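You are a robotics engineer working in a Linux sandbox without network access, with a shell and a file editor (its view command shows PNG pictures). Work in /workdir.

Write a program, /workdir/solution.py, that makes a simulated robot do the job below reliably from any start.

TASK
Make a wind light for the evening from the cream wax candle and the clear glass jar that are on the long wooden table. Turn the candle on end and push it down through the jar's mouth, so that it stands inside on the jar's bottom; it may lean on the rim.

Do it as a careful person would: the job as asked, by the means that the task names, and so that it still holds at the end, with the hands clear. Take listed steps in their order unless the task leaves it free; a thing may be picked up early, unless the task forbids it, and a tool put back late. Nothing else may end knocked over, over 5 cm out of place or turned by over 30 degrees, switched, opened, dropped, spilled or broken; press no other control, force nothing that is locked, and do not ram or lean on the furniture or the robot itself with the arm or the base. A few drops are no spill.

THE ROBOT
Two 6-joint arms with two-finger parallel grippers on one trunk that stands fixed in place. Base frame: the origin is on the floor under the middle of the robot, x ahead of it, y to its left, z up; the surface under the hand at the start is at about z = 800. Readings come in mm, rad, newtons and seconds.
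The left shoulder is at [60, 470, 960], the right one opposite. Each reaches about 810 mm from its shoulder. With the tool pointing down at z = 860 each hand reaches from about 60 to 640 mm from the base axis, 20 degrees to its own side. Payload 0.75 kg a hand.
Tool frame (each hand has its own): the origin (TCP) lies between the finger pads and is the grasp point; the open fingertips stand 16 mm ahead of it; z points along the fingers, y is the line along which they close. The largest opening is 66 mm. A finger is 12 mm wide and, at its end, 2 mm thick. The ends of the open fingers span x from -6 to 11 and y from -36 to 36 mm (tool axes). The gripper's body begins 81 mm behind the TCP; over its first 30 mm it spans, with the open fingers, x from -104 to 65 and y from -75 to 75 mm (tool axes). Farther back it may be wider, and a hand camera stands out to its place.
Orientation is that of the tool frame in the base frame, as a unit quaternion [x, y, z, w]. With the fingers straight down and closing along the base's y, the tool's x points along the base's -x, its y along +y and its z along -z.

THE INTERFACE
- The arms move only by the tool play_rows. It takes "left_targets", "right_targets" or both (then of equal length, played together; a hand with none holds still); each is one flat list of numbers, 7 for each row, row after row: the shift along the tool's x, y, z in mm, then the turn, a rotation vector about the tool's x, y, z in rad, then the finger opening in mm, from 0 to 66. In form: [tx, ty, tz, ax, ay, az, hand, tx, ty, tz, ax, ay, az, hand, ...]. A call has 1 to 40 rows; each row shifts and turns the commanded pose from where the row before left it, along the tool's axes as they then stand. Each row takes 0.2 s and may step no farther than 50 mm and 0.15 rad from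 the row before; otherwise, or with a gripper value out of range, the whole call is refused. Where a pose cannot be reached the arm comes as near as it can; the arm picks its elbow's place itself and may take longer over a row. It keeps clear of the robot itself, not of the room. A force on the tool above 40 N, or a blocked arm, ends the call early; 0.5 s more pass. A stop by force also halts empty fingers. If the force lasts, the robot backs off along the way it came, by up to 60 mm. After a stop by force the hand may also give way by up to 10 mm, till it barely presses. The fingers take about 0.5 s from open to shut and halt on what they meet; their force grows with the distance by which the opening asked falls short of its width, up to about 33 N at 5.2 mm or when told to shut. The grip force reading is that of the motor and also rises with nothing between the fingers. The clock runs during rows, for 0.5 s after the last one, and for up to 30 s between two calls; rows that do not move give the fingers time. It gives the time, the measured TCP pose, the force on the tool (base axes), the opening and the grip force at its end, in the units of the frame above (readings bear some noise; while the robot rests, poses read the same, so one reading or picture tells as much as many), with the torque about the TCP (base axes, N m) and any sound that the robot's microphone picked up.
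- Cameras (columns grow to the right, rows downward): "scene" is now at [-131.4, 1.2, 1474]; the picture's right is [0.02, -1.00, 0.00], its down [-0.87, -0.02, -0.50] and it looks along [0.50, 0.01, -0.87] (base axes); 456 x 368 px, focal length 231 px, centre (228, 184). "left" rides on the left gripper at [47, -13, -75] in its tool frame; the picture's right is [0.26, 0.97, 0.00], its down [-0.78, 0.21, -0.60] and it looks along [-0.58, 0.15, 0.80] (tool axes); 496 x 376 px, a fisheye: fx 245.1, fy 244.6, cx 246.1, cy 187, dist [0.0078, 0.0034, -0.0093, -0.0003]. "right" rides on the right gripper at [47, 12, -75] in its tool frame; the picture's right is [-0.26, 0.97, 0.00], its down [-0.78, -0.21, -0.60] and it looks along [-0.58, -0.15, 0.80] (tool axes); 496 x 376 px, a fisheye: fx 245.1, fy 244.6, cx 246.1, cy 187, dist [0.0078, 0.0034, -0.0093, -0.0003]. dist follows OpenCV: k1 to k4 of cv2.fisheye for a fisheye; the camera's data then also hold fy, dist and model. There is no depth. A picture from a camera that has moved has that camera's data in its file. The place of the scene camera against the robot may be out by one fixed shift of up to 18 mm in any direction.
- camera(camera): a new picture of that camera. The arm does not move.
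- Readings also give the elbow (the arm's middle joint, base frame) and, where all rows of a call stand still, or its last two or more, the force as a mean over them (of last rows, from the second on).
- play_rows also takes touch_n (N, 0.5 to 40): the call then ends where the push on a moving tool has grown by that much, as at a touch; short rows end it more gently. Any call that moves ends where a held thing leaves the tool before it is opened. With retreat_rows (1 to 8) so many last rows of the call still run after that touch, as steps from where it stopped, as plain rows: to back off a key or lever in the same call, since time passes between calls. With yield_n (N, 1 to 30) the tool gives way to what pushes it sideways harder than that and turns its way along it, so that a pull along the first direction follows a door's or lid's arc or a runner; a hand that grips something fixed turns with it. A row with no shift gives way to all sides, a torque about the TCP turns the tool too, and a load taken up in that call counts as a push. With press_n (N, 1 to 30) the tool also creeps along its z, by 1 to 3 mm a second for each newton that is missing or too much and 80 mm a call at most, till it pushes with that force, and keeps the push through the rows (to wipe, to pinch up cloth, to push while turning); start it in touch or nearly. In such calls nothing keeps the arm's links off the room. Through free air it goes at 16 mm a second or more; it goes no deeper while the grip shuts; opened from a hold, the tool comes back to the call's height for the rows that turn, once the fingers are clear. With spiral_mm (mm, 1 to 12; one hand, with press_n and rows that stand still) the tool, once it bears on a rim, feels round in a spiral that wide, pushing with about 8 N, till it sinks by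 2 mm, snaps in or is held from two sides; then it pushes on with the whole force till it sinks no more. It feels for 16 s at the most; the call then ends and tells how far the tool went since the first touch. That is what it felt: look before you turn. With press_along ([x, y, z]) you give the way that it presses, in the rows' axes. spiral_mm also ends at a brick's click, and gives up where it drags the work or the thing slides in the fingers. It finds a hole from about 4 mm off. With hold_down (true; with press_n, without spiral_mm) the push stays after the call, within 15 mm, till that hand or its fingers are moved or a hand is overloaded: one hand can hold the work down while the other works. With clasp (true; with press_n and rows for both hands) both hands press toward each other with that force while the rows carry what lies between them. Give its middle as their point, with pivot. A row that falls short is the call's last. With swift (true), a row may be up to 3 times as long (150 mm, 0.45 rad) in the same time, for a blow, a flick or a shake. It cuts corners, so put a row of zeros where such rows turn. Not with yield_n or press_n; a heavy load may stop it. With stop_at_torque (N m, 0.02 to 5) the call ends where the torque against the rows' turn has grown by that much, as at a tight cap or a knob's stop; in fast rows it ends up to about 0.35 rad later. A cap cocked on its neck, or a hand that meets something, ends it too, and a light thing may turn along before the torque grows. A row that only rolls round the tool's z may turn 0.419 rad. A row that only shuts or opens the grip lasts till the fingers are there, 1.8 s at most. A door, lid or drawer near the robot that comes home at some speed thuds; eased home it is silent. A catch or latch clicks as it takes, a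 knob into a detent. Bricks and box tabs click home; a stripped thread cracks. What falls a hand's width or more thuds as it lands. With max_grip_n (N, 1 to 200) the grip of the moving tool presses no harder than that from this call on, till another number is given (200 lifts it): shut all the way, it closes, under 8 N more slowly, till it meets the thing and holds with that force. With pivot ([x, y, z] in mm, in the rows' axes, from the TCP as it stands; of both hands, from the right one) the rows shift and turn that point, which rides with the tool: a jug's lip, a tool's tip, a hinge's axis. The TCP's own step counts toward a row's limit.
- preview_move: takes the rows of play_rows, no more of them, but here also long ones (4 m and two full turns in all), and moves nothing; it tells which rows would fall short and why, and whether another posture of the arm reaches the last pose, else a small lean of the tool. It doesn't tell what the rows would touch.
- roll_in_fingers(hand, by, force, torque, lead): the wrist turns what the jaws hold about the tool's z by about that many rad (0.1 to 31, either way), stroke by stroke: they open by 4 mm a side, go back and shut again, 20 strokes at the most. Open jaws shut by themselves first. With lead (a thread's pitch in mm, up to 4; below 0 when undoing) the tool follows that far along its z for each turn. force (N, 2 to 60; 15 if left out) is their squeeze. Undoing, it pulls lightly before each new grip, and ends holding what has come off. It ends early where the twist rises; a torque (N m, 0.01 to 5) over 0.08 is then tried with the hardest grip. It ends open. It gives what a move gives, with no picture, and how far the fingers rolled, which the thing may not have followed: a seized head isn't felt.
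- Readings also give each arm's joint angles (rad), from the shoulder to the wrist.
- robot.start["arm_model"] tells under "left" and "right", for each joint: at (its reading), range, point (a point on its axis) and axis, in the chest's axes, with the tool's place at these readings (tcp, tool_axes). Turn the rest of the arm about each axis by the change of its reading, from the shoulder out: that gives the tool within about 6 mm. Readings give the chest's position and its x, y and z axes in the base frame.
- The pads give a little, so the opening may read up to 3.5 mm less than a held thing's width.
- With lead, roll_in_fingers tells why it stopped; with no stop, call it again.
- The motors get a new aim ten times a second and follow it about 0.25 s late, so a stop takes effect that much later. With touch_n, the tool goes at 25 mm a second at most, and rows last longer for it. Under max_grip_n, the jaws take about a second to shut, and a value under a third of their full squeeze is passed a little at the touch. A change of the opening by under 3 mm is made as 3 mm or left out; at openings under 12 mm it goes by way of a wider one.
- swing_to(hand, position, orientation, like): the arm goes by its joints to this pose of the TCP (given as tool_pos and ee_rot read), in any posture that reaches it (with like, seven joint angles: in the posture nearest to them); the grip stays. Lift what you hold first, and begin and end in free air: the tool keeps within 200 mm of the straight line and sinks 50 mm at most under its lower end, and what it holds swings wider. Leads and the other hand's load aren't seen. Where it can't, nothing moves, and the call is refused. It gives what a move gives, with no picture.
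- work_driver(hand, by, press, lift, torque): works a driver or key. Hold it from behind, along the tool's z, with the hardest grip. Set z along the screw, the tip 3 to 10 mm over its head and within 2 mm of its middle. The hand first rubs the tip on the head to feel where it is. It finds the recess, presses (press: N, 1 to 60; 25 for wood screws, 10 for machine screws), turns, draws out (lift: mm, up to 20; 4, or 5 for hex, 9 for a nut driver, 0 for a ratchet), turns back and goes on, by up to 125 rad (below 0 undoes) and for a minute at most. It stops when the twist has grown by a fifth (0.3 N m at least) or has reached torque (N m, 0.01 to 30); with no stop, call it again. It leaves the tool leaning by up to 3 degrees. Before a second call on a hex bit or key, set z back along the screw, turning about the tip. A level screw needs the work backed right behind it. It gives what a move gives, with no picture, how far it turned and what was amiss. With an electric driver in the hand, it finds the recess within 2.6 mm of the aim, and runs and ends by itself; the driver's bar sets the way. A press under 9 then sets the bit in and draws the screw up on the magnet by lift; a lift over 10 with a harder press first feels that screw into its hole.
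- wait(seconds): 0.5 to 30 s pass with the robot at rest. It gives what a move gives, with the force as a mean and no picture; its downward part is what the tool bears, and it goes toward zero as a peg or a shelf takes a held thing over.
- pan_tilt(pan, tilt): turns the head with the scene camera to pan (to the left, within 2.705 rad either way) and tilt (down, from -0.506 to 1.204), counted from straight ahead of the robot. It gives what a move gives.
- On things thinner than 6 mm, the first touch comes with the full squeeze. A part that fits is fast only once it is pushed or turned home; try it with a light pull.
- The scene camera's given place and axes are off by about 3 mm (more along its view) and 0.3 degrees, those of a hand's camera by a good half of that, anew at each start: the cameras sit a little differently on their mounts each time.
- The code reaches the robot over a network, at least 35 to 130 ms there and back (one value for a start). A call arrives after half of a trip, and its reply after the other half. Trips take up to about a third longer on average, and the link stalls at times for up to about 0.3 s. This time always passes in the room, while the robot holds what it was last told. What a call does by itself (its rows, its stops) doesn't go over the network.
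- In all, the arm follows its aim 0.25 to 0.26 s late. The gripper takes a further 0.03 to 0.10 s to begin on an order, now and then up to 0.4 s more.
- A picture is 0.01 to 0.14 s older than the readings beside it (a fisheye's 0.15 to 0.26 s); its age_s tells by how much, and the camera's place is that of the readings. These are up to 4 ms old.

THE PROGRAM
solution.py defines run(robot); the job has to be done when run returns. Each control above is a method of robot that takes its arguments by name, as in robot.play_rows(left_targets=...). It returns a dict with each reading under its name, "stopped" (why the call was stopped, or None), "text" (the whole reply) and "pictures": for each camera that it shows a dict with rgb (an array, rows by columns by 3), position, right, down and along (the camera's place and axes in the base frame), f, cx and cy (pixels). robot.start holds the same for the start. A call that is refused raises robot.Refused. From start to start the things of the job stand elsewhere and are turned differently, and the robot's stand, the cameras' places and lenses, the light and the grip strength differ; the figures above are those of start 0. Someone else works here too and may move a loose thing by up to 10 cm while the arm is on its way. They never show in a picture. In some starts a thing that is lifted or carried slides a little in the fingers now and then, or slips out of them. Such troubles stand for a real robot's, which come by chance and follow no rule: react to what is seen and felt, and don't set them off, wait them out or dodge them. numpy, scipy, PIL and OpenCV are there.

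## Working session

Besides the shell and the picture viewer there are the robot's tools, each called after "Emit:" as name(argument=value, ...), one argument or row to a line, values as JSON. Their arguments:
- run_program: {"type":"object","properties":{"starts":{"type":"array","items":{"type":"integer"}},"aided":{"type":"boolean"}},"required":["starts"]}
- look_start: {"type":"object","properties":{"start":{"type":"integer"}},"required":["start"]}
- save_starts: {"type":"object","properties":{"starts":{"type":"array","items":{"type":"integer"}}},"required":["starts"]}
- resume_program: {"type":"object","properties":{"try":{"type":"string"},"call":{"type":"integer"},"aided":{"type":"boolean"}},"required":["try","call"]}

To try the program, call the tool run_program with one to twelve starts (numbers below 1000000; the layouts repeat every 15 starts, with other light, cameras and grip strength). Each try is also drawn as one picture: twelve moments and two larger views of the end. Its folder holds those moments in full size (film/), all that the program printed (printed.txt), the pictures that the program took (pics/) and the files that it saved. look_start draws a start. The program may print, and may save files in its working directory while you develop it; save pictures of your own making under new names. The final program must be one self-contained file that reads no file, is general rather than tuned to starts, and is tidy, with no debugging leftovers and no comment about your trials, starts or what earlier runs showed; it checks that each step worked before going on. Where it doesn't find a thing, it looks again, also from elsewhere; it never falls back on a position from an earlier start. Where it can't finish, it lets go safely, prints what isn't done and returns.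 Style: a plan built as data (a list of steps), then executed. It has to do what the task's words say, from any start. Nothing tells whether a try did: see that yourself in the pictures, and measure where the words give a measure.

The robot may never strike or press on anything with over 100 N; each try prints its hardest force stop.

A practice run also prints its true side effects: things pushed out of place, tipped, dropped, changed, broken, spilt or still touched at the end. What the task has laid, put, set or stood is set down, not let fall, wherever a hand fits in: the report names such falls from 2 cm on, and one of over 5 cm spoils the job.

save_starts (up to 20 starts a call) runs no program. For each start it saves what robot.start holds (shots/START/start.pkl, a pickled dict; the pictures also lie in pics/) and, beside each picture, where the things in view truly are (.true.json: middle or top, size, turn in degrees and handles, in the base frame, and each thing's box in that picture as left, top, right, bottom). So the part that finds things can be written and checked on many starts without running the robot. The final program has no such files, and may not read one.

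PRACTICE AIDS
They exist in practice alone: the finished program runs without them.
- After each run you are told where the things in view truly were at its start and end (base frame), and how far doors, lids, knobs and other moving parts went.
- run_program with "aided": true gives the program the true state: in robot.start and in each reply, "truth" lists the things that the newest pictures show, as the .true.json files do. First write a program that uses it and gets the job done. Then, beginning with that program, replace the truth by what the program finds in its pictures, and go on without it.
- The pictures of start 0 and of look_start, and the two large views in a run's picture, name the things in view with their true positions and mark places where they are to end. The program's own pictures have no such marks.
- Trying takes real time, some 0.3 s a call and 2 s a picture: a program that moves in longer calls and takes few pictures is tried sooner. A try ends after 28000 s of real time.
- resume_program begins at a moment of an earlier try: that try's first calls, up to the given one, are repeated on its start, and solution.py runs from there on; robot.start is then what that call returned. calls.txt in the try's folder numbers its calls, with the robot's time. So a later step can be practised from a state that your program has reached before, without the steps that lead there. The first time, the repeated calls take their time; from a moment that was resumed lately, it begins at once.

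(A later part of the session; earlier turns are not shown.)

```bash
cd /workdir; cat dev/src.py
```

```text
"""Make a wind light: pick up the candle, turn it on end and stand it in the glass jar.

Each round looks at the table, builds a plan as a list of steps and executes it. A step whose
check fails raises Setback; the arms then draw back and the next round plans afresh.
Lengths are in mm and angles in rad.
"""
from collections import namedtuple
from copy import copy
from itertools import product

import cv2
import numpy as np
from scipy import ndimage
from scipy.spatial.transform import Rotation

UP = np.array([0.0, 0.0, 1.0])
TABLE_Z = 800.0
LENGTH, CORNER, FLAT = 180.0, 10.0, 8.66   # six-sided candle: length, axis to corner, axis to face
JAR_RADIUS, MOUTH_RADIUS, JAR_HEIGHT, JAR_FLOOR = 44.0, 39.0, 116.0, 6.0
WALL = 4.0                                 # the tint of the glass begins this far inside its outline
RIM_Z = TABLE_Z + JAR_HEIGHT
CLEAR_Z = TABLE_Z + LENGTH + 30            # above the jar, even with the candle in it

SIDES = {"left": 1, "right": -1}
OPEN, AJAR = 66.0, 46.0                    # finger openings
INSET = 32.0                               # from the candle's top end to the grip
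PAD_AHEAD = 9.0                            # from the TCP to the held candle's axis
TILTS = np.radians([14, 21, 7, 28, 35])    # leans of the hand along the candle, best first
HEAD_POSES = [(0.0, 0.95), (0.45, 0.8), (-0.45, 1.1)]
RUN_UP = 45.0                              # a move down this long takes up the play of the soft joints
ROUNDS = 12


class Setback(Exception):
    """A step's check failed."""


# ---------------------------------------------------------------- geometry

def unit(v):
    return v / np.linalg.norm(v, axis=-1, keepdims=True)


def heading(azimuth):
    return np.stack([np.cos(azimuth), np.sin(azimuth), np.zeros_like(azimuth)], axis=-1)


def azimuth(v):
    return np.arctan2(v[1], v[0])


def wrap(angle):
    return (angle + np.pi) % (2 * np.pi) - np.pi


def turn(rotvec):
    return Rotation.from_rotvec(rotvec).as_matrix()


def turn_between(a, b):
    """The rotation vector from axes a to axes b, in a."""
    return Rotation.from_matrix(a.T @ b).as_rotvec()


def frame(z, x):
    """Axes with the given z and an x as near to the given one as it can be."""
    z = unit(z)
    x = unit(x - (x @ z) * z)
    return np.column_stack([x, np.cross(z, x), z])


def grid(*values):
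    return np.stack(np.meshgrid(*values, indexing="ij"), axis=-1).reshape(-1, len(values)).astype(float)


def span(half, step):
    return np.arange(-round(half / step), round(half / step) + 1) * step


def level(v):
    return v * [1, 1, 0]


class Pose(namedtuple("Pose", "at axes")):
    """A place and its axes (columns). A candle's x runs from its top end to its foot."""

    def place(self, points):
        return self.at + points @ self.axes.T

    def carrying(self, local):
        return Pose(self.place(local.at), self.axes @ local.axes)

    def inverse(self):
        return Pose(-self.at @ self.axes, self.axes.T)

    def shifted(self, by):
        return Pose(self.at + by, self.axes)

    def backed(self, distance):
        return self.shifted(-distance * self.axes[:, 2])


def candle_pose(centre, along, up=UP):
    return Pose(centre, frame(along, np.cross(up, along))[:, [2, 0, 1]])


def foot(candle):
    return candle.at + LENGTH / 2 * candle.axes[:, 0]


SPINE = grid(span(LENGTH / 2, 15), [0], [0])
HAND_HULL = np.vstack([grid([-6, 11], [-36, 36], [16]), grid([-15, 15], [-48, 48], [-15]),
                       grid([-25, 25], [-68, -35, 35, 68], [-45]),
                       grid(np.linspace(-104, 65, 8), span(75, 25), [-81, -111])])


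def jar_gap(points, jar):
    """The least distance between the points and the jar."""
    beside = np.linalg.norm(level(points - jar), axis=1) - JAR_RADIUS
    return np.hypot(np.maximum(beside, 0), np.maximum(points[:, 2] - RIM_Z, 0)).min()


class Arm:
    """Kinematics of an arm: a base turn, two pitching links and a three-joint wrist."""

    def __init__(self, model, chest):
        self.reading, self.range = np.array(model["at"]), np.array(model["range"])
        self.points, self.axes = np.array(model["point"]) + chest, np.array(model["axis"], float)
        self.tool = Pose(np.array(model["tcp"]) + chest,
                         Rotation.from_matrix(np.array(model["tool_axes"]).T).as_matrix())
        self.shoulder, elbow, wrist = self.points[[1, 3, 5]]
        upper, fore = elbow - self.shoulder, wrist - elbow
        self.upper, self.fore, self.hand = np.linalg.norm([upper, fore, self.tool.at - wrist], axis=1)
        out = np.cross(self.axes[1], UP)
        self.angles = azimuth(out), np.arctan2(upper @ out, upper[2]), np.arctan2(fore @ out, fore[2])
        self.senses = np.sign([self.axes[0, 2], self.axes[4] @ fore, self.axes[6] @ self.tool.axes[:, 2]])

    def forward(self, joints):
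        at, axes = self.tool
        for i in (6, 5, 4, 3, 1, 0):
            swing = turn(unit(self.axes[i]) * (joints[i] - self.reading[i]))
            at, axes = self.points[i] + swing @ (at - self.points[i]), swing @ axes
        return Pose(at, axes)

    def joints(self, pose):
        """Joint angles for a pose, elbow up and wrist bent forward; None where it is out of reach."""
        to_wrist = pose.backed(self.hand).at - self.shoulder
        far = np.linalg.norm(to_wrist)
        if not abs(self.upper - self.fore) < far < self.upper + self.fore:
            return None
        base, lean = azimuth(to_wrist), np.arccos(to_wrist[2] / far)
        upper = lean - np.arccos((self.upper ** 2 + far ** 2 - self.fore ** 2) / (2 * self.upper * far))
        fore = lean + np.arccos((self.fore ** 2 + far ** 2 - self.upper ** 2) / (2 * self.fore * far))
        wrist = (turn(UP * base) @ turn([0, fore, 0])).T @ pose.axes
        base, upper, fore = wrap(np.subtract((base, upper, fore), self.angles))
        return np.array([self.reading[0] + self.senses[0] * base, self.reading[1] + upper, 0.0,
                         self.reading[3] + fore - upper, self.senses[1] * azimuth(wrist[:, 2]),
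                         np.arccos(np.clip(wrist[2, 2], -1, 1)),
                         self.senses[2] * np.arctan2(wrist[2, 1], -wrist[2, 0])])

    def ease(self, *poses):
        """Room to spare (about mm) from full stretch, joint limits and a straight wrist; below 0 is too little."""
        spare = []
        for pose in poses:
            joints = self.joints(pose)
            if joints is None:
                return -100.0
            slack = self.upper + self.fore - np.linalg.norm(pose.backed(self.hand).at - self.shoulder)
            limits = np.delete(np.minimum(joints - self.range[:, 0], self.range[:, 1] - joints), 2)
            spare += [slack - 12, 100 * (joints[5] - 0.3), 100 * (limits.min() - 0.12)]
        return min(spare)


# ---------------------------------------------------------------- seeing

class View:
    """A picture with its camera, as brightness and as two colour ratios."""

    def __init__(self, picture):
        self.lens = picture
        self.eye = np.array(picture["position"], float)
        self.axes = np.array([picture[name] for name in ("right", "down", "along")], float)
        self.rgb = picture["rgb"].astype(np.float32)
        self.light = self.rgb[..., 1:].mean(axis=2)
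        red, green, blue = np.log(cv2.GaussianBlur(self.rgb, (0, 0), 0.8) + 8).transpose(2, 0, 1)
        self.red = red - green
        self.green = green - (red + blue) / 2   # wood and glare are alike in this; the glass stands out

    def project(self, points):
        lens, local = self.lens, (points - self.eye) @ self.axes.T
        if "dist" in lens:
            off_axis = np.maximum(np.hypot(local[..., 0], local[..., 1]), 1e-9)
            angle = np.arctan2(off_axis, local[..., 2])
            scale = angle * np.polyval([*lens["dist"][::-1], 1], np.minimum(angle, 1.3) ** 2) / off_axis
        else:
            scale = 1 / np.maximum(local[..., 2], 1e-3)
        return local[..., :2] * scale[..., None] * [lens["f"], lens.get("fy", lens["f"])] + [lens["cx"], lens["cy"]]

    @staticmethod
    def sample(image, pixels):
        return ndimage.map_coordinates(image, [pixels[..., 1], pixels[..., 0]], order=1)

    def at(self, image, points):
        return self.sample(image, self.project(points))

    def on_plane(self, point, height):
        """Where the line of sight through a point comes to a height."""
        return self.eye + (point - self.eye) * (self.eye[2] - height) / (self.eye[2] - point[2])

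    def across(self, point):
        """Two directions square to the line of sight to a point: a level one and an upward one."""
        sight = unit(point - self.eye)
        side = unit(np.cross(sight, UP))
        return np.array([side, np.cross(side, sight)])

    def since(self, earlier):
        """This view, bright only where something paler than the table has come in since an earlier one like it."""
        now, before = (cv2.GaussianBlur(view.rgb, (0, 0), 0.5) for view in (self, earlier))
        exposure = np.median((now + 5) / (before + 5), axis=(0, 1))
        change = np.abs(now - np.minimum(before * exposure, 255)).max(axis=2)
        wood = np.median(self.at(self.light, grid(np.arange(280, 600, 10), span(250, 10), [TABLE_Z])))
        view = copy(self)
        view.light = 40 + 160 * np.clip((change - 8) / 30, 0, 1) * np.clip((self.light / wood - 1.15) / 0.5, 0, 1)
        return view

    def paint_out(self, candle):
        """Blacken the candle, so that its place counts as changed in any later view."""
        top, bottom = self.project(candle.place(SPINE[[0, -1]])).round().astype(int).tolist()
        cv2.line(self.rgb, top, bottom, (0, 0, 0), 9)


def bar_scores(view, centres, directions):
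    """How much each candidate looks like a bright bar as long and as wide as the candle."""
    stations = np.r_[-LENGTH / 2 - 16, span(LENGTH / 2 - 10, 16), LENGTH / 2 + 16]
    spine = centres[:, None] + directions[:, None] * stations[:, None]
    side = unit(np.cross(directions, centres - view.eye))[:, None]
    core, one, other = (np.log(view.at(view.light, spine + side * off) + 20) for off in (0, -16, 16))
    ridge = np.clip(core - np.maximum(one, other), -0.2, 0.6) + 0.05 * np.clip(2 * core - one - other, 0, 2)
    return ridge[:, 1:-1].mean(axis=1) - 0.3 * np.maximum(ridge[:, [0, -1]], 0).max(axis=1)


def contrast(view, candle):
    return bar_scores(view, candle.at[None], candle.axes.T[:1])[0]


def outline(view, candle):
    """The candle's outline: points in its own axes, their pixels, outward normals and parts (0 sides, ±1 ends)."""
    eye = candle.inverse().place(view.eye)
    corners = CORNER * heading(np.arange(7) * np.pi / 3)[:, [2, 0, 1]]
    facing = unit(corners[:-1] + corners[1:]) @ eye > FLAT
    axis = np.array([LENGTH / 2, 0, 0])
    marks = []
    for k in range(6):
        if facing[k] != facing[k - 1]:
            marks += [(corners[k] + t * axis, axis, 0) for t in np.linspace(-0.94, 0.94, 24)]
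        edge = corners[k + 1] - corners[k]
        for end in (-1, 1):
            if facing[k] != (end * eye[0] > LENGTH / 2):
                marks += [(corners[k] + t * edge + end * axis, edge, end) for t in (0.25, 0.5, 0.75)]
    points, tangents, parts = map(np.array, zip(*marks))
    pixels = view.project(candle.place(points))
    normals = unit((view.project(candle.place(points + unit(tangents))) - pixels)[:, ::-1] * [1, -1] + 1e-9)
    core = view.project(candle.place(points * [0.96, 0, 0]))
    return points, pixels, normals * np.sign(np.sum(normals * (pixels - core), axis=1))[:, None], parts


def edge_strength(view, pixels, normals):
    """From 0 to 1: how clearly the picture gets darker along the normals."""
    inner, outer = (view.sample(view.light, pixels + step * normals) for step in (-1.3, 1.3))
    return np.clip(np.log((inner + 15) / (outer + 15)) / 0.25, 0, 1) * (outer > 3)


def fit_candle(view, guess, spread):
    """Pull the candle's outline onto the picture's edges.

    spread says how far the guess may be off along and about its own axes. Gives the pose and
    the share of the outline that lies on an edge, for the sides, the top end and the foot.
    """
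    spread = np.array(spread, float)

    def pose(x):
        return guess.carrying(Pose(x[:3], turn(x[3:])))

    def pull(x, reach, with_ends):
        points, pixels, normals, parts = outline(view, pose(x))

        def outward(x):
            return np.sum(normals * view.project(pose(x).place(points)), axis=1)

        offsets = span(reach + 3, 0.25)
        profile = np.sqrt(view.sample(view.light, pixels[:, None] + offsets[:, None] * normals[:, None]))
        fall, offsets = -ndimage.gaussian_filter1d(profile, 3, axis=1, order=1)[:, 12:-12], offsets[12:-12]
        found = offsets[np.argmax(fall * np.exp(-0.5 * (offsets / reach) ** 2), axis=1)]
        weight = edge_strength(view, pixels + found[:, None] * normals, normals)
        weight *= (np.abs(found) < offsets[-1]) & (with_ends | (parts == 0))
        edges = outward(x) + found
        for _ in range(4):
            now = outward(x)
            slopes = np.column_stack([outward(x + 1e-3 * step) - now for step in np.diag(spread)]) * 1e3
            trusted = slopes.T * weight / (1 + ((edges - now) / (0.35 * reach)) ** 2)
            x = x + spread * np.linalg.solve(trusted @ slopes + np.eye(6), trusted @ (edges - now) - x / spread)
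        on_edge = (weight > 0.3) & (np.abs(edges - outward(x)) < 1.5)
        return x, np.array([on_edge[parts == part].sum() / max(np.sum(parts == part), 1) for part in (0, -1, 1)])

    def seek_end(candle, end):
        points, _, normals, parts = outline(view, candle)
        slides = span(2 * spread[0], 0.5)
        pixels = view.project(candle.place(points[parts == end]) + slides[:, None, None] * candle.axes[:, 0])
        strength = ndimage.gaussian_filter1d(edge_strength(view, pixels, normals[parts == end]).mean(axis=1), 1.5)
        best = np.argmax(strength - 0.1 * np.abs(slides) / slides[-1])
        return slides[best], strength[best]

    half_width = CORNER * view.lens["f"] / np.linalg.norm(guess.at - view.eye)
    x = np.zeros(6)
    for share in (0.8, 0.5, 0.3):
        x, _ = pull(x, max(share * half_width, 2.0), False)
    candle = pose(x)
    slides, strengths = np.transpose([seek_end(candle, end) for end in (-1, 1)])
    centre = candle.at + np.average(slides, weights=strengths ** 3 + 1e-6) * candle.axes[:, 0]
    if strengths.min() > 0.5:
        centre = view.eye + (centre - view.eye) * LENGTH / (LENGTH + slides[1] - slides[0])
    x[:3] = guess.inverse().place(centre)
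    for reach in (3.0, 2.5, 2.0):
        x, seen = pull(x, reach, True)
    return pose(x), seen


def clarity(seen):
    """From 0 to 1: how much of the candle's outline is seen, sides and ends counting alike."""
    return seen @ [0.5, 0.25, 0.25]


def find_candle(view, centres, directions, spread, up=UP, tries=3):
    """Fit the most bar-like of the candidates; gives the best pose and how much of its outline is seen."""
< truncated lines 336-597 >
...adings.update(reply)
        return reply

    def look(self, camera):
        view = View(self.call("camera", camera=camera)["pictures"][camera])
        if camera == "scene":
            self.scene_eye = view.eye
        return view

    def other(self, hand):
        return next(h for h in self.hands if h is not hand)

    def holder(self):
        return next((h for h in self.hands if h.hold is not None), None)

    def turn_head(self, pan, tilt):
        self.call("pan_tilt", pan=pan, tilt=tilt)

    def views(self):
        """Pictures of the table, one after the other: by the head from several sides, then by the free hands."""
        for head_pose in HEAD_POSES:
            self.turn_head(*head_pose)
            view = self.look("scene")
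            if head_pose != HEAD_POSES[0]:
                self.turn_head(*HEAD_POSES[0])
            yield view
        for hand in self.hands:
            if hand.hold is None:
                outward = heading(SIDES[hand.side] * 2.3)
                hand.travel(Pose(np.array([300.0, 220.0 * SIDES[hand.side], 1120.0]),
                                 frame(-UP - 0.2 * outward, outward)))
                view = self.look(hand.side)
                hand.park()
                yield view


# ---------------------------------------------------------------- choosing poses

def grasp_pose(candle, tilt):
    along = unit(level(candle.axes[:, 0]))
    grip = candle.at - (LENGTH / 2 - INSET) * candle.axes[:, 0]
    return Pose(grip, frame(along * np.sin(tilt) - UP * np.cos(tilt), -along)).backed(PAD_AHEAD)


def hover_pose(grasp):
    """Above a grasp, with the whole candle in the hand camera's view."""
    return grasp.backed(150).shifted(30 * unit(level(grasp.axes[:, 0])))


def grasp_room(hand, grasp, jar):
    """Room to spare (about mm) at a grasp and on the way to it, from the jar and the arm's limits."""
    way = grasp, grasp.backed(50), grasp.backed(100), hover_pose(grasp)
    gap = min(jar_gap(pose.place(HAND_HULL), jar) for pose in way)
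    return min(hand.arm.ease(grasp, hover_pose(grasp), grasp.shifted(UP * 150)), gap - 12)


def planned_hold(tilt):
    """The candle in the tool's axes after a grasp with this lean."""
    candle = candle_pose(np.zeros(3), heading(0.0))
    return grasp_pose(candle, tilt).inverse().carrying(candle)


def laying_pose(hold, spot):
    return spot.carrying(candle_pose(hold.at, hold.axes[:, 0], -UP).inverse())


def upright_pose(hold, facing, foot_at):
    """The tool pose that stands the held candle on end at foot_at, with the fingers facing that azimuth."""
    axes = frame(-UP, heading(facing)) @ frame(hold.axes[:, 0], UP).T
    return Pose(foot_at - axes @ foot(hold), axes)


def best_facing(job, hand, hold):
    """(room, azimuth) for putting the candle in, with the hand beside the scene camera's line of sight."""
    options = []
    for aside in np.radians(np.arange(45, 126, 8)):
        facing = azimuth(job.jar - job.scene_eye) - SIDES[hand.side] * aside
        bottom = upright_pose(hold, facing, job.jar + UP * JAR_FLOOR)
        room = hand.arm.ease(bottom, bottom.shifted(UP * 80), bottom.shifted(UP * 180))
        options.append((min(room, 35) - 6 * abs(aside - 1.4), room, facing))
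    return max(options)[1:]


def grips(job, hand, candle):
    """All ways for the hand to take the candle, as (room, candle with its foot chosen, tilt)."""
    for sense, tilt in product((1, -1), TILTS):
        taken = candle_pose(candle.at, sense * candle.axes[:, 0])
        yield grasp_room(hand, grasp_pose(taken, tilt), job.jar), taken, tilt


def jar_room(job, hand, tilt):
    return best_facing(job, hand, planned_hold(tilt))[0]


def relay_spot(job, hand, hold, start):
    """A candle pose on bare table where the hand can lay it and the hand that reaches the jar can take it."""
    rooms = {(h, tilt): jar_room(job, h, tilt) for h in job.hands for tilt in TILTS}
    taker = max(rooms, key=rooms.get)[0]
    patch = grid(span(LENGTH / 2 + 30, 15), span(45, 15), [-FLAT])
    options = []
    for x, y, yaw in grid(np.arange(280, 521, 40), span(240, 40), np.radians(np.arange(0, 360, 30))):
        candle = candle_pose(np.array([x, y, TABLE_Z + FLAT]), heading(yaw))
        room = min(grasp_room(hand, laying_pose(hold, candle), job.jar), jar_gap(candle.place(SPINE), job.jar) - 50)
        if room > 0 and bare_table(job.overview, candle.place(patch), job.jar):
            room = min(room, max(min(r, max(rooms[taker, tilt], 5)) for r, _, tilt in grips(job, taker, candle)))
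            options.append((min(room, 40) - np.linalg.norm(level(candle.at - start)) / 30, candle))
    if not options:
        raise Setback("there is no free place on the table for the candle")
    return max(options, key=lambda option: option[0])[1]


# ---------------------------------------------------------------- the steps

def hover_over_candle(job, hand, candle, tilt):
    hand.opening = OPEN
    hand.travel(hover_pose(grasp_pose(candle, tilt)))
    job.candle = track_lying_candle(job.look(hand.side), candle, 48)
    if job.candle is None:
        raise Setback("the candle is not where it was seen")


def close_in(job, hand, tilt):
    """Bring the fingers down round the candle's top end, looking anew at each height."""
    for height, opening, tries in ((62, OPEN, 1), (28, AJAR, 4)):
        for _ in range(tries):
            grasp = grasp_pose(job.candle, tilt)
            if grasp_room(hand, grasp, job.jar) < -12:
                raise Setback("there is no room for the hand at the candle")
            hand.opening = opening
            hand.steer(grasp.shifted(UP * height))
            job.candle = track_lying_candle(job.look(hand.side), job.candle, 24)
            if job.candle is None:
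                raise Setback("the candle has gone from under the hand")
            off = grasp_pose(job.candle, tilt).at - hand.pose().at
            if np.linalg.norm(level(off)) < 5:
                break
    if np.linalg.norm(level(off)) > 8:
        raise Setback("the hand does not come to rest over the candle")


def reach_table(job, hand, tilt):
    """Feel for the table with the fingertips, then stand them just clear of it."""
    grasp = grasp_pose(job.candle, tilt)
    hand.shift(grasp.at + UP * 8 - hand.pose().at, step=8)
    if hand.feel_down(hand.pose().at[2] - grasp.at[2] + 6, step=2):
        touch = hand.pose().at[2]
        hand.come_down(hand.aim.shifted(UP * 11))
        hand.feel_down(hand.pose().at[2] - touch - 2.5, step=1.5)


def grip_candle(job, hand, tilt):
    candle = track_lying_candle(job.look(hand.side), job.candle, 12)
    if candle is None or np.linalg.norm(grasp_pose(candle, tilt).at - hand.pose().at) > 13:
        raise Setback("the candle is not between the fingers")
    hand.fingers(0.0)
    if not hand.grips_candle():
        raise Setback("the fingers missed the candle")
    seen = hand.pose().inverse().carrying(candle)
    hand.hold, hand.sag = candle_pose(seen.at * [1, 0, 1], unit(seen.axes[:, 0] * [1, 0, 1]), -UP), 0.0
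    held, share = fit_candle(job.look(hand.side), hand.candle(), (4, 3, 3, 0.2, 0.04, 0.04))
    if clarity(share) > 0.7:
        hand.hold = hand.pose().inverse().carrying(held)


def check_hold(job, hand):
    """Measure how the candle sits in the fingers."""
    hand.hold = track_held_candle(job.look(hand.side), hand.pose(), hand.hold) or hand.hold


def lift_candle(job, hand):
    hand.shift(UP * 55, step=10)
    check_hold(job, hand)
    hand.shift(UP * (RIM_Z + 40 - hand.pose().place(hand.hull())[:, 2].min()))


def lay_candle_down(job, hand, spot):
    grasp = laying_pose(hand.hold, spot)
    hand.travel(grasp.shifted(UP * 150))
    hand.shift(-UP * RUN_UP)
    hand.steer(grasp.shifted(UP * 22))
    if not hand.feel_down(45, step=2):
        raise Setback("the table was not felt under the candle")
    hand.relax()
    hand.hold = None
    hand.fingers(AJAR)
    hand.line(hand.aim.backed(160))


def turn_on_end(job, hand, facing):
    """Turn the candle upright short of the jar, with its foot above the height of the rim."""
    poses = [upright_pose(hand.hold, facing, job.jar + UP * (JAR_HEIGHT + 45) - short * heading(facing))
             for short in (120, 80, 40, 0)]
    hand.travel(next((pose for pose in poses if hand.arm.ease(pose) > 0), poses[-1]))
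    check_hold(job, hand)


def foot_offset(job, hand):
    """Where the candle's foot is, from the middle of the jar's base.

    The scene camera tells the offset square to its line of sight; the arm's readings fill in the rest.
    """
    check_hold(job, hand)
    expected = hand.candle()
    scene = job.look("scene")
    jar = search_jar(scene)
    if jar is not None and np.linalg.norm(jar - job.jar) > 12:
        raise Setback("the jar has been moved")
    seen = track_upright_candle(scene.since(job.overview), expected)
    if seen is None:
        raise Setback("the candle's foot is not to be seen")
    weight = np.diag(1 / np.array([25.0, 25.0, 7.0]) ** 2)
    across = scene.across(seen)
    sight = across.T @ across / 2.5 ** 2
    return np.linalg.solve(weight + sight, weight @ foot(expected) + sight @ seen) - job.jar


def centre_over_mouth(job, hand, facing):
    over = UP * (JAR_HEIGHT + 32)
    hand.come_down(upright_pose(hand.hold, facing, job.jar + over + UP * hand.sag))
    for _ in range(5):
        offset = foot_offset(job, hand)
        if np.linalg.norm(level(offset)) < 4:
            return
        hand.come_down(hand.aim.shifted(over - offset))
    if np.linalg.norm(level(offset)) > 9:
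        raise Setback("the candle does not come to rest over the jar's mouth")


def enter_mouth(job, hand):
    hand.lower_foot(RIM_Z + 18)
    if hand.feel_down(foot(hand.candle())[2] - RIM_Z + 26, step=4):
        hand.sag += foot(hand.candle())[2] - RIM_Z
        raise Setback("the candle met the jar's rim")
    offset = level(foot_offset(job, hand))
    if np.linalg.norm(offset) > MOUTH_RADIUS - CORNER:
        raise Setback("the candle is not in the jar's mouth")
    hand.shift(-0.6 * offset - UP * 25, step=8)


def push_to_bottom(job, hand):
    floor = TABLE_Z + JAR_FLOOR
    hand.lower_foot(floor + 24)
    if not hand.feel_down(foot(hand.candle())[2] - floor + 26, step=4):
        raise Setback("the jar's bottom was not felt")
    check_hold(job, hand)
    if foot(hand.candle())[2] > floor + 24:
        raise Setback("the candle stopped short of the jar's bottom")


def let_go(job, hand):
    hand.relax()
    hand.hold = None
    hand.fingers(OPEN)
    hand.line(hand.aim.backed(30).shifted(UP * 150), step=15)


def check_wind_light(job):
    survey(job)
    if not job.done:
        raise Setback("the candle does not stand in the jar")


def park_hands(job):
    for hand in job.hands:
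        if hand.hold is None:
            hand.park()


# ---------------------------------------------------------------- the plan

def survey(job):
    """Find the jar and, unless a hand holds it, the candle; note it if the candle stands in the jar."""
    park_hands(job)
    jar = candle = overview = None
    held = job.holder() is not None
    for view in job.views():
        overview = overview or view
        found = search_jar(view)
        if not held and job.jar is not None:
            job.done = candle_in_jar(view.since(job.overview) if view is overview else view,
                                     job.jar if found is None else found)
            if job.done:
                return
        jar = found if jar is None else jar
        if not held and candle is None:
            candle = search_lying_candle(view)
        if jar is not None and candle is not None and \
                np.linalg.norm(level(candle.place(SPINE) - jar), axis=1).min() < MOUTH_RADIUS - CORNER:
            candle = None   # what reaches into the jar does not lie on the table
        if jar is not None and (held or candle is not None):
            job.jar, job.candle = jar, candle
            if not held:
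                job.overview = overview
                overview.paint_out(candle)
            return
    raise Setback(f"the {'jar' if jar is None else 'candle'} is not to be seen")


def picking_steps(hand, candle, tilt):
    return [(hover_over_candle, hand, candle, tilt), (close_in, hand, tilt), (reach_table, hand, tilt),
            (grip_candle, hand, tilt), (lift_candle, hand)]


def placing_steps(hand, facing):
    return [(turn_on_end, hand, facing), (centre_over_mouth, hand, facing), (enter_mouth, hand),
            (push_to_bottom, hand), (let_go, hand), (check_wind_light,)]


def make_plan(job):
    """The steps from the present state on, each as (function, arguments...)."""
    if job.done:
        return []
    hand = job.holder()
    if hand is not None:
        room, facing = best_facing(job, hand, hand.hold)
        if room > -8:
            return placing_steps(hand, facing)
        return [(lay_candle_down, hand, relay_spot(job, hand, hand.hold, hand.candle().at))]
    options = [(room, jar_room(job, hand, tilt), hand, candle, tilt)
               for hand in job.hands for room, candle, tilt in grips(job, hand, job.candle) if room > -10]
    if not options:
        raise Setback("no hand can get at the candle")
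    direct = [o for o in options if min(o[:2]) > 0]
    _, room, hand, candle, tilt = max(direct or options, key=lambda o: min(*o[:2 if direct else 1], 25)
                                      - 25 * abs(o[4] - TILTS[0]) + jar_gap(grasp_pose(*o[3:]).at[None], job.jar) / 100)
    hold = planned_hold(tilt)
    if direct:
        return picking_steps(hand, candle, tilt) + placing_steps(hand, best_facing(job, hand, hold)[1])
    return picking_steps(hand, candle, tilt) + [(lay_candle_down, hand, relay_spot(job, hand, hold, candle.at))]


def draw_back(job):
    """After a setback: open empty fingers and raise the hands clear of the table and the jar."""
    for hand in job.hands:
        if hand.hold is None and hand.opening < AJAR:
            hand.fingers(AJAR)
        rise = RIM_Z + 45 - hand.pose().place(hand.hull())[:, 2].min()
        if rise > 15:
            hand.shift(UP * rise, step=15)


def give_up(job):
    """Lay down a candle that is still held and clear the hands away."""
    draw_back(job)
    hand = job.holder()
    if hand is not None:
        lay_candle_down(job, hand, relay_spot(job, hand, hand.hold, hand.candle().at))
    park_hands(job)


def run(robot):
    job = Job(robot)
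    for _ in range(ROUNDS):
        try:
            draw_back(job)
            survey(job)
            for step, *arguments in make_plan(job):
                step(job, *arguments)
        except Setback as setback:
            print(f"Setback: {setback}.")
        if job.done:
            print("The candle stands in the jar.")
            return
    try:
        give_up(job)
    except Setback as setback:
        print(f"The hands could not be cleared away: {setback}.")
    print("Not done: the candle does not stand in the jar.")
```

```bash
cd /workdir; cat dev/tail.py; cat dev/logs.py; cat dev/t12.py; cat dev/show.py; head -c 5000 runs/010_start7/out.txt
```

```text
# ---- development recorder
import pickle as _pk, time as _time, contextlib as _cl, traceback as _tb
np.set_printoptions(precision=1, suppress=True, linewidth=220)
_LOG, _STEP, _TRUE, _SHORT = [], ['start'], {}, []
class _Rec:
    def __init__(s, robot):
        s._r, s.start, s.Refused, s.now = robot, robot.start, robot.Refused, dict(robot.start)
        s.keep('start', robot.start, {})
    def keep(s, name, rep, kw):
        s.now.update(rep)
        for t in rep.get('truth', []) or []: _TRUE[t['name']] = t
        _LOG.append((_STEP[0], {**s.now, 'pictures': rep.get('pictures', {}), 'arm_model': None, 'call': name, 'kw': kw}))
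    def __getattr__(s, name):
        def f(**kw):
            rep = getattr(s._r, name)(**kw); s.keep(name, rep, kw); return rep
        return f
def _fmt(v):
    if isinstance(v, Pose): return f'<{v.at} x{np.round(v.axes[:, 0] * 100)}>'
    return str(v)
def _wrap_step(name):
    f = globals()[name]
    def g(*a, **k):
        _STEP[0] = name; print('##', name, 'call', len(_LOG) - 1, [x.side if isinstance(x, Hand) else _fmt(x) for x in a[1:]])
        try: return f(*a, **k)
        except Setback as e:
            _SHORT.append(f'{name}: {str(e)[:75]}'); raise
    globals()[name] = g
for _n in 'survey draw_back hover_over_candle close_in reach_table grip_candle lift_candle lay_candle_down turn_on_end centre_over_mouth enter_mouth push_to_bottom let_go check_wind_light'.split(): _wrap_step(_n)
def _wrap_see(name):
    f = globals()[name]
    def g(*a, **k):
        t = _time.process_time(); _FIT.clear(); r = f(*a, **k)
        n = [i for i, (_, rep) in enumerate(_LOG) if any(p is getattr(a[0], 'lens', None) for p in rep['pictures'].values())]
        if n: _LOG[n[0]][1].setdefault('seen', []).append((name, [tuple(x) if isinstance(x, Pose) else x for x in a[1:]], tuple(r) if isinstance(r, Pose) else r))
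        print('   ', name, n, _fmt(r), [np.round(x * 100) for x in _FIT], f'{_time.process_time() - t:.1f}s')
        if name == 'foot_offset' and 'wax candle' in _TRUE:
            c = _TRUE['wax candle']; tl, yw = np.radians([c['tilt'], c['yaw']])
            d = np.array([np.cos(yw) * np.cos(tl), np.sin(yw) * np.cos(tl), np.sin(tl)])
            print('      truth', c['centre'], c['tilt'], c['yaw'], c['foot_top_z'], _TRUE['jar']['top'], 'kin foot', foot(a[1].candle()))
        return r
    globals()[name] = g
_FIT = []; _fit = fit_candle
def fit_candle(*a):
    r = _fit(*a); _FIT.append(np.r_[r[1], contrast(a[0], r[0])]); return r
for _n in 'search_lying_candle track_lying_candle track_held_candle track_upright_candle candle_in_jar search_jar foot_offset'.split(): _wrap_see(_n)
_play = Hand.play
def _p(s, poses):
    try: _play(s, poses)
    finally: print('  play', s.side[0], len(poses), 't', s.job.readings['clock'], s.pose().at, 'lag', s.pose().at - s.aim.at, 'F', s.read('force'), 'w', s.read('grip_width'))
Hand.play = _p
_run = run
def run(robot):
    with open('out.txt', 'w') as out:
        try:
            with _cl.redirect_stdout(out): _run(_Rec(robot))
        finally:
            _pk.dump(_LOG, open('log.pkl', 'wb'))
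    print(_SHORT, open('out.txt').read().splitlines()[-1])
import pickle, numpy as np
from PIL import Image, ImageDraw
def load(d): return pickle.load(open(f'/workdir/runs/{d}/log.pkl', 'rb'))
def shots(log):
    for tag, rep in log:
        for c, p in rep.get('pictures', {}).items():
            yield tag, c, p, rep
def truth(rep, name):
    for t in rep.get('truth', []) or []:
        if t['name'] == name: return t
def montage(ims, out, cols=3, labels=None):
    ims = [Image.fromarray(i) if isinstance(i, np.ndarray) else i for i in ims]
    W, H = max(i.width for i in ims), max(i.height for i in ims)
    M = Image.new('RGB', (W * cols, H * -(-len(ims) // cols)))
    for k, i in enumerate(ims):
        i = i.convert('RGB')
        if labels: ImageDraw.Draw(i).text((2, 2), labels[k], fill=(0, 255, 255))
        M.paste(i, (W * (k % cols), H * (k // cols)))
    M.save('/workdir/pics/' + out)
# replay logged pictures through the current trackers
import sys, glob, os; sys.path.insert(0, '/workdir/dev')
from show import *
np.set_printoptions(precision=1, suppress=True, linewidth=200)
cnt = 0
for d in sorted(x for p in sys.argv[1:] for x in glob.glob(f'runs/{p}_*')):
    log = logs.load(os.path.basename(d)); b = None
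    for n, (tag, rep) in enumerate(log):
        for nm, a, r in rep.get('seen', []):
            v = View(list(rep['pictures'].values())[0])
            if nm == 'search_lying_candle' and r is not None: b = v; b.paint_out(Pose(*r))
            if nm == 'track_lying_candle':
                c = track_lying_candle(v, Pose(*a[0]), a[1]); cnt += 1
                diff = None if c is None or r is None else c.place(np.array([-58., 0, 0])) - Pose(*r).place(np.array([-58., 0, 0]))
                if (c is None) != (r is None) or diff is not None and np.linalg.norm(diff) > 3: print(d[5:], n, tag, 'old', r and r[0], 'new', c and c.at, diff)
            if nm == 'candle_in_jar' and b is not None:
                x = candle_in_jar(v.since(b), a[0]); y = candle_in_jar(v, a[0])
                if x != r or y != r: print(d[5:], n, tag, 'in jar old', r, 'since', x, 'raw', y)
print(cnt)
import sys; sys.path.insert(0, '/workdir/dev')
import numpy as np, cv2, logs, src
from src import *
def overlay(rep, cam, zoom=1):
    p = rep['pictures'][cam]; v = View(p); im = cv2.resize(p['rgb'], None, fx=zoom, fy=zoom, interpolation=cv2.INTER_CUBIC).copy()
    def dots(px, col):
        for x, y in px:
            if abs(x) < 1e4 and abs(y) < 1e4: cv2.circle(im, (int(round((x + .5) * zoom - .5)), int(round((y + .5) * zoom - .5))), 1, col, -1)
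    for name, a, r in rep.get('seen', []):
        if r is None or r is False or r is True: continue
        if name == 'track_held_candle': dots(outline(v, Pose(*a[0]).carrying(Pose(*r)))[1], (255, 0, 255))
        elif name in ('track_lying_candle', 'search_lying_candle'): dots(outline(v, Pose(*r))[1], (255, 0, 255))
        elif name == 'track_upright_candle': dots(v.project(r[None]), (255, 0, 0))
        elif name in ('search_jar', 'track_jar'):
            a_ = np.linspace(0, 6.28, 30); dots(v.project(r + 44 * heading(a_)), (0, 255, 0)); dots(v.project(r + 39 * heading(a_) + UP * 116), (0, 255, 0))
    return im
if __name__ == '__main__':
    log = logs.load(sys.argv[1]); ims, lab = [], []
    for n in map(int, sys.argv[2:]):
        tag, rep = log[n]
        for c in rep['pictures']: ims.append(overlay(rep, c)); lab.append(f'{n} {tag} {c}')
    logs.montage(ims, 'm.png', 3, lab)
## draw_back call 0 []
## survey call 0 []
  play l 9 t 2.4 [ 331.9  428.8 1097.5] lag [ 1.8 -1.2 -2.5] F [14.9, -3.4, 6.2] w 66.1
  play r 15 t 6.0 [ 333.3 -430.9 1098.6] lag [ 3.2 -0.9 -1.4] F [11.3, 2.3, 6.3] w 66.1
    search_jar [4] [486.5 311.  800. ] [] 0.2s
    search_lying_candle [4] <[ 403.  -129.1  808.7] x[39. 92.  0.]> [array([100., 100., 100.,  69.])] 0.1s
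## hover_over_candle call 4 ['right', '<[ 403.  -129.1  808.7] x[39. 92.  0.]>', '0.24434609527920614']
  play r 15 t 11.8 [ 354.8 -247.5  970.3] lag [ 1.1 -2.   7.3] F [1.9, 0.9, 6.9] w 66.1
    track_lying_candle [6] <[ 403.1 -155.   806. ] x[ 32.  94. -13.]> [array([88., 22., 78., 61.]), array([100., 100., 100.,  69.])] 0.1s
## close_in call 6 ['right', '0.24434609527920614']
  play r 4 t 13.3 [ 379.7 -212.7  924.9] lag [-3.1 -3.2  2.9] F [-9.6, -7.1, 0.0] w 66.1
  play r 4 t 14.7 [ 385.2 -208.1  885.3] lag [2.4 1.4 8.3] F [2.8, 0.5, 5.3] w 66.1
    track_lying_candle [9] <[ 397.  -142.   801.2] x[ 29.  95. -10.]> [array([ 0., 56.,  0.,  8.]), array([ 94., 100., 100.,  42.])] 0.0s
  play r 1 t 15.6 [ 376.6 -201.1  883.8] lag [-0.6 -0.4  3.4] F [-5.3, -5.2, -0.5] w 45.9
  play r 4 t 17.0 [ 378.3 -199.7  842.5] lag [1.1 1.  7.1] F [3.6, 1.3, 6.2] w 45.9
    track_lying_candle [12] <[ 392.2 -135.5  801.8] x[28. 96. -8.]> [array([ 98., 100., 100.,  44.])] 0.0s
  play r 3 t 18.2 [ 370.7 -197.9  871.2] lag [-3.6 -3.8 -9.8] F [-1.6, -1.7, -9.7] w 45.9
  play r 4 t 19.6 [ 377.7 -191.6  844.4] lag [3.4 2.5 8.4] F [3.7, 1.1, 5.1] w 45.9
    track_lying_candle [15] <[ 394.1 -134.6  801.9] x[28. 96. -7.]> [array([100., 100., 100.,  42.])] 0.0s
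## reach_table call 15 ['right', '0.24434609527920614']
  play r 3 t 20.9 [ 376.8 -192.2  823.8] lag [2.9 2.6 9.2] F [3.7, 1.9, 5.6] w 45.9
  play r 1 t 21.7 [ 377.  -192.2  820.8] lag [3.1 2.6 8.2] F [2.8, 2.6, 6.8] w 45.9
  play r 1 t 22.5 [ 376.  -192.7  818.9] lag [2.1 2.1 8.3] F [3.2, 1.4, 6.4] w 45.9
  play r 1 t 23.3 [ 375.6 -192.8  815.8] lag [1.5 1.8 7.2] F [0.5, -1.1, 5.2] w 45.9
  play r 1 t 24.1 [ 376.2 -192.8  815. ] lag [1.7 1.6 8.4] F [2.9, 0.1, 10.1] w 45.6
  play r 3 t 25.2 [ 369.7 -196.4  853.4] lag [-4.8 -2.  -9.2] F [-2.7, -1.4, -9.1] w 45.9
  play r 4 t 26.6 [ 375.4 -193.2  825.7] lag [0.9 1.2 8.1] F [2.8, 2.8, 6.1] w 45.9
  play r 1 t 27.4 [ 375.3 -193.4  823.7] lag [0.8 1.  7.6] F [2.1, 0.9, 5.9] w 45.9
  play r 1 t 28.2 [ 374.9 -193.7  821.9] lag [0.4 0.7 7.3] F [-0.7, 0.1, 4.7] w 45.9
  play r 1 t 29.0 [ 375.2 -193.4  818.7] lag [0.5 0.8 5.6] F [-2.8, 0.2, 5.1] w 45.9
  play r 1 t 29.8 [ 375.6 -193.3  818.2] lag [0.9 0.9 6.6] F [0.6, -0.9, 5.1] w 45.9
  play r 1 t 30.6 [ 375.4 -193.5  815.9] lag [0.7 0.6 5.8] F [-2.7, -2.7, 5.8] w 45.9
## grip_candle call 27 ['right', '0.24434609527920614']
    track_lying_candle [28] <[ 389.9 -131.2  802. ] x[27. 96. -7.]> [array([100., 100., 100.,  51.])] 0.0s
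  play r 3 t 32.0 [ 375.4 -193.4  815.7] lag [0.7 0.7 5.6] F [-3.3, -2.6, 5.6] w 18.5
## lift_candle call 30 ['right']
  play r 6 t 33.9 [ 369.5 -197.2  854.2] lag [ -5.2  -3.1 -10.9] F [-0.5, -1.3, -8.9] w 18.5
    track_held_candle [32] <[-59.2   1.3  28.9] x[-95.   1.  31.]> [] 0.3s
  play r 7 t 36.3 [ 371.5 -195.2  978.1] lag [ -3.2  -1.1 -11.4] F [-1.3, -0.3, -8.0] w 18.5
## lay_candle_down call 33 ['right', '<[320.  -40.  808.7] x[-50.  87.   0.]>']
  play r 10 t 38.9 [353.7 -99.6 970.6] lag [ 0.7 -3.5  2.7] F [-12.3, -12.5, -4.7] w 18.5
  play r 3 t 40.1 [353.6 -96.5 929.3] lag [ 0.6 -0.4  6.4] F [2.5, 1.8, 5.6] w 18.5
  play r 3 t 41.3 [354.9 -95.7 885.2] lag [2.3 0.2 6.8] F [1.9, 2.3, 5.9] w 18.5
  play r 4 t 42.8 [354.7 -95.6 839.9] lag [2.1 0.3 6.5] F [3.5, 2.1, 5.1] w 18.5
  play r 1 t 43.6 [354.8 -95.3 837.2] lag [2.2 0.6 5.8] F [0.9, -0.7, 4.4] w 18.5
  play r 1 t 44.4 [354.8 -95.1 836.3] lag [2.3 0.9 6.9] F [2.7, 2.6, 5.1] w 18.5
  play r 1 t 45.2 [354.2 -95.8 833.8] lag [1.7 0.4 6.4] F [3.2, 2.0, 5.4] w 18.5
  play r 1 t 46.0 [354.1 -95.4 831.5] lag [1.4 0.7 6.1] F [2.0, 0.4, 4.4] w 18.5
  play r 1 t 46.8 [354.  -95.4 829.2] lag [1.2 0.8 5.8] F [-1.2, -2.1, 4.0] w 18.5
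  play r 1 t 47.5 [353.6 -95.5 826.4] lag [0.5 0.7 5. ] F [-2.5, -3.5, 4.5] w 18.5
  play r 1 t 48.3 [353.6 -95.2 825.1] lag [0.2 1.1 5.7] F [-1.0, -1.3, 4.3] w 18.5
  play r 1 t 49.1 [353.9 -95.1 823. ] lag [0.2 1.3 5.6] F [0.1, -0.8, 4.2] w 18.5
  play r 1 t 49.9 [354.2 -94.8 821.4] lag [0.2 1.7 6. ] F [0.7, 0.5, 4.3] w 18.5
  play r 1 t 50.7 [354.2 -94.6 820.1] lag [0.1 2.2 6.7] F [2.2, 2.7, 4.9] w 18.5
  play r 1 t 51.5 [354.6 -94.6 818.7] lag [0.3 2.5 7.3] F [2.3, 2.7, 5.0] w 18.5
  play r 1 t 52.3 [354.5 -94.4 816.2] lag [0.2 3.  6.8] F [2.2, 2.1, 4.2] w 18.5
  play r 1 t 53.1 [354.8 -95.2 814.3] lag [0.5 2.5 6.9] F [2.7, 2.8, 5.8] w 18.5
  play r 1 t 53.9 [355.  -94.7 813.8] lag [0.7 3.2 8.4] F [0.6, 0.8, 8.2] w 18.5
  play r 1 t 54.7 [355.  -94.3 812.5] lag [0.8 3.8 9.1] F [2.3, 3.5, 7.1] w 18.5
  play r 1 t 55.4 [355.1 -94.5 811.7] lag [ 1.   4.  10.3] F [2.5, 2.4, 9.6] w 18.2
  play r 1 t 56.2 [354.4 -95.
```

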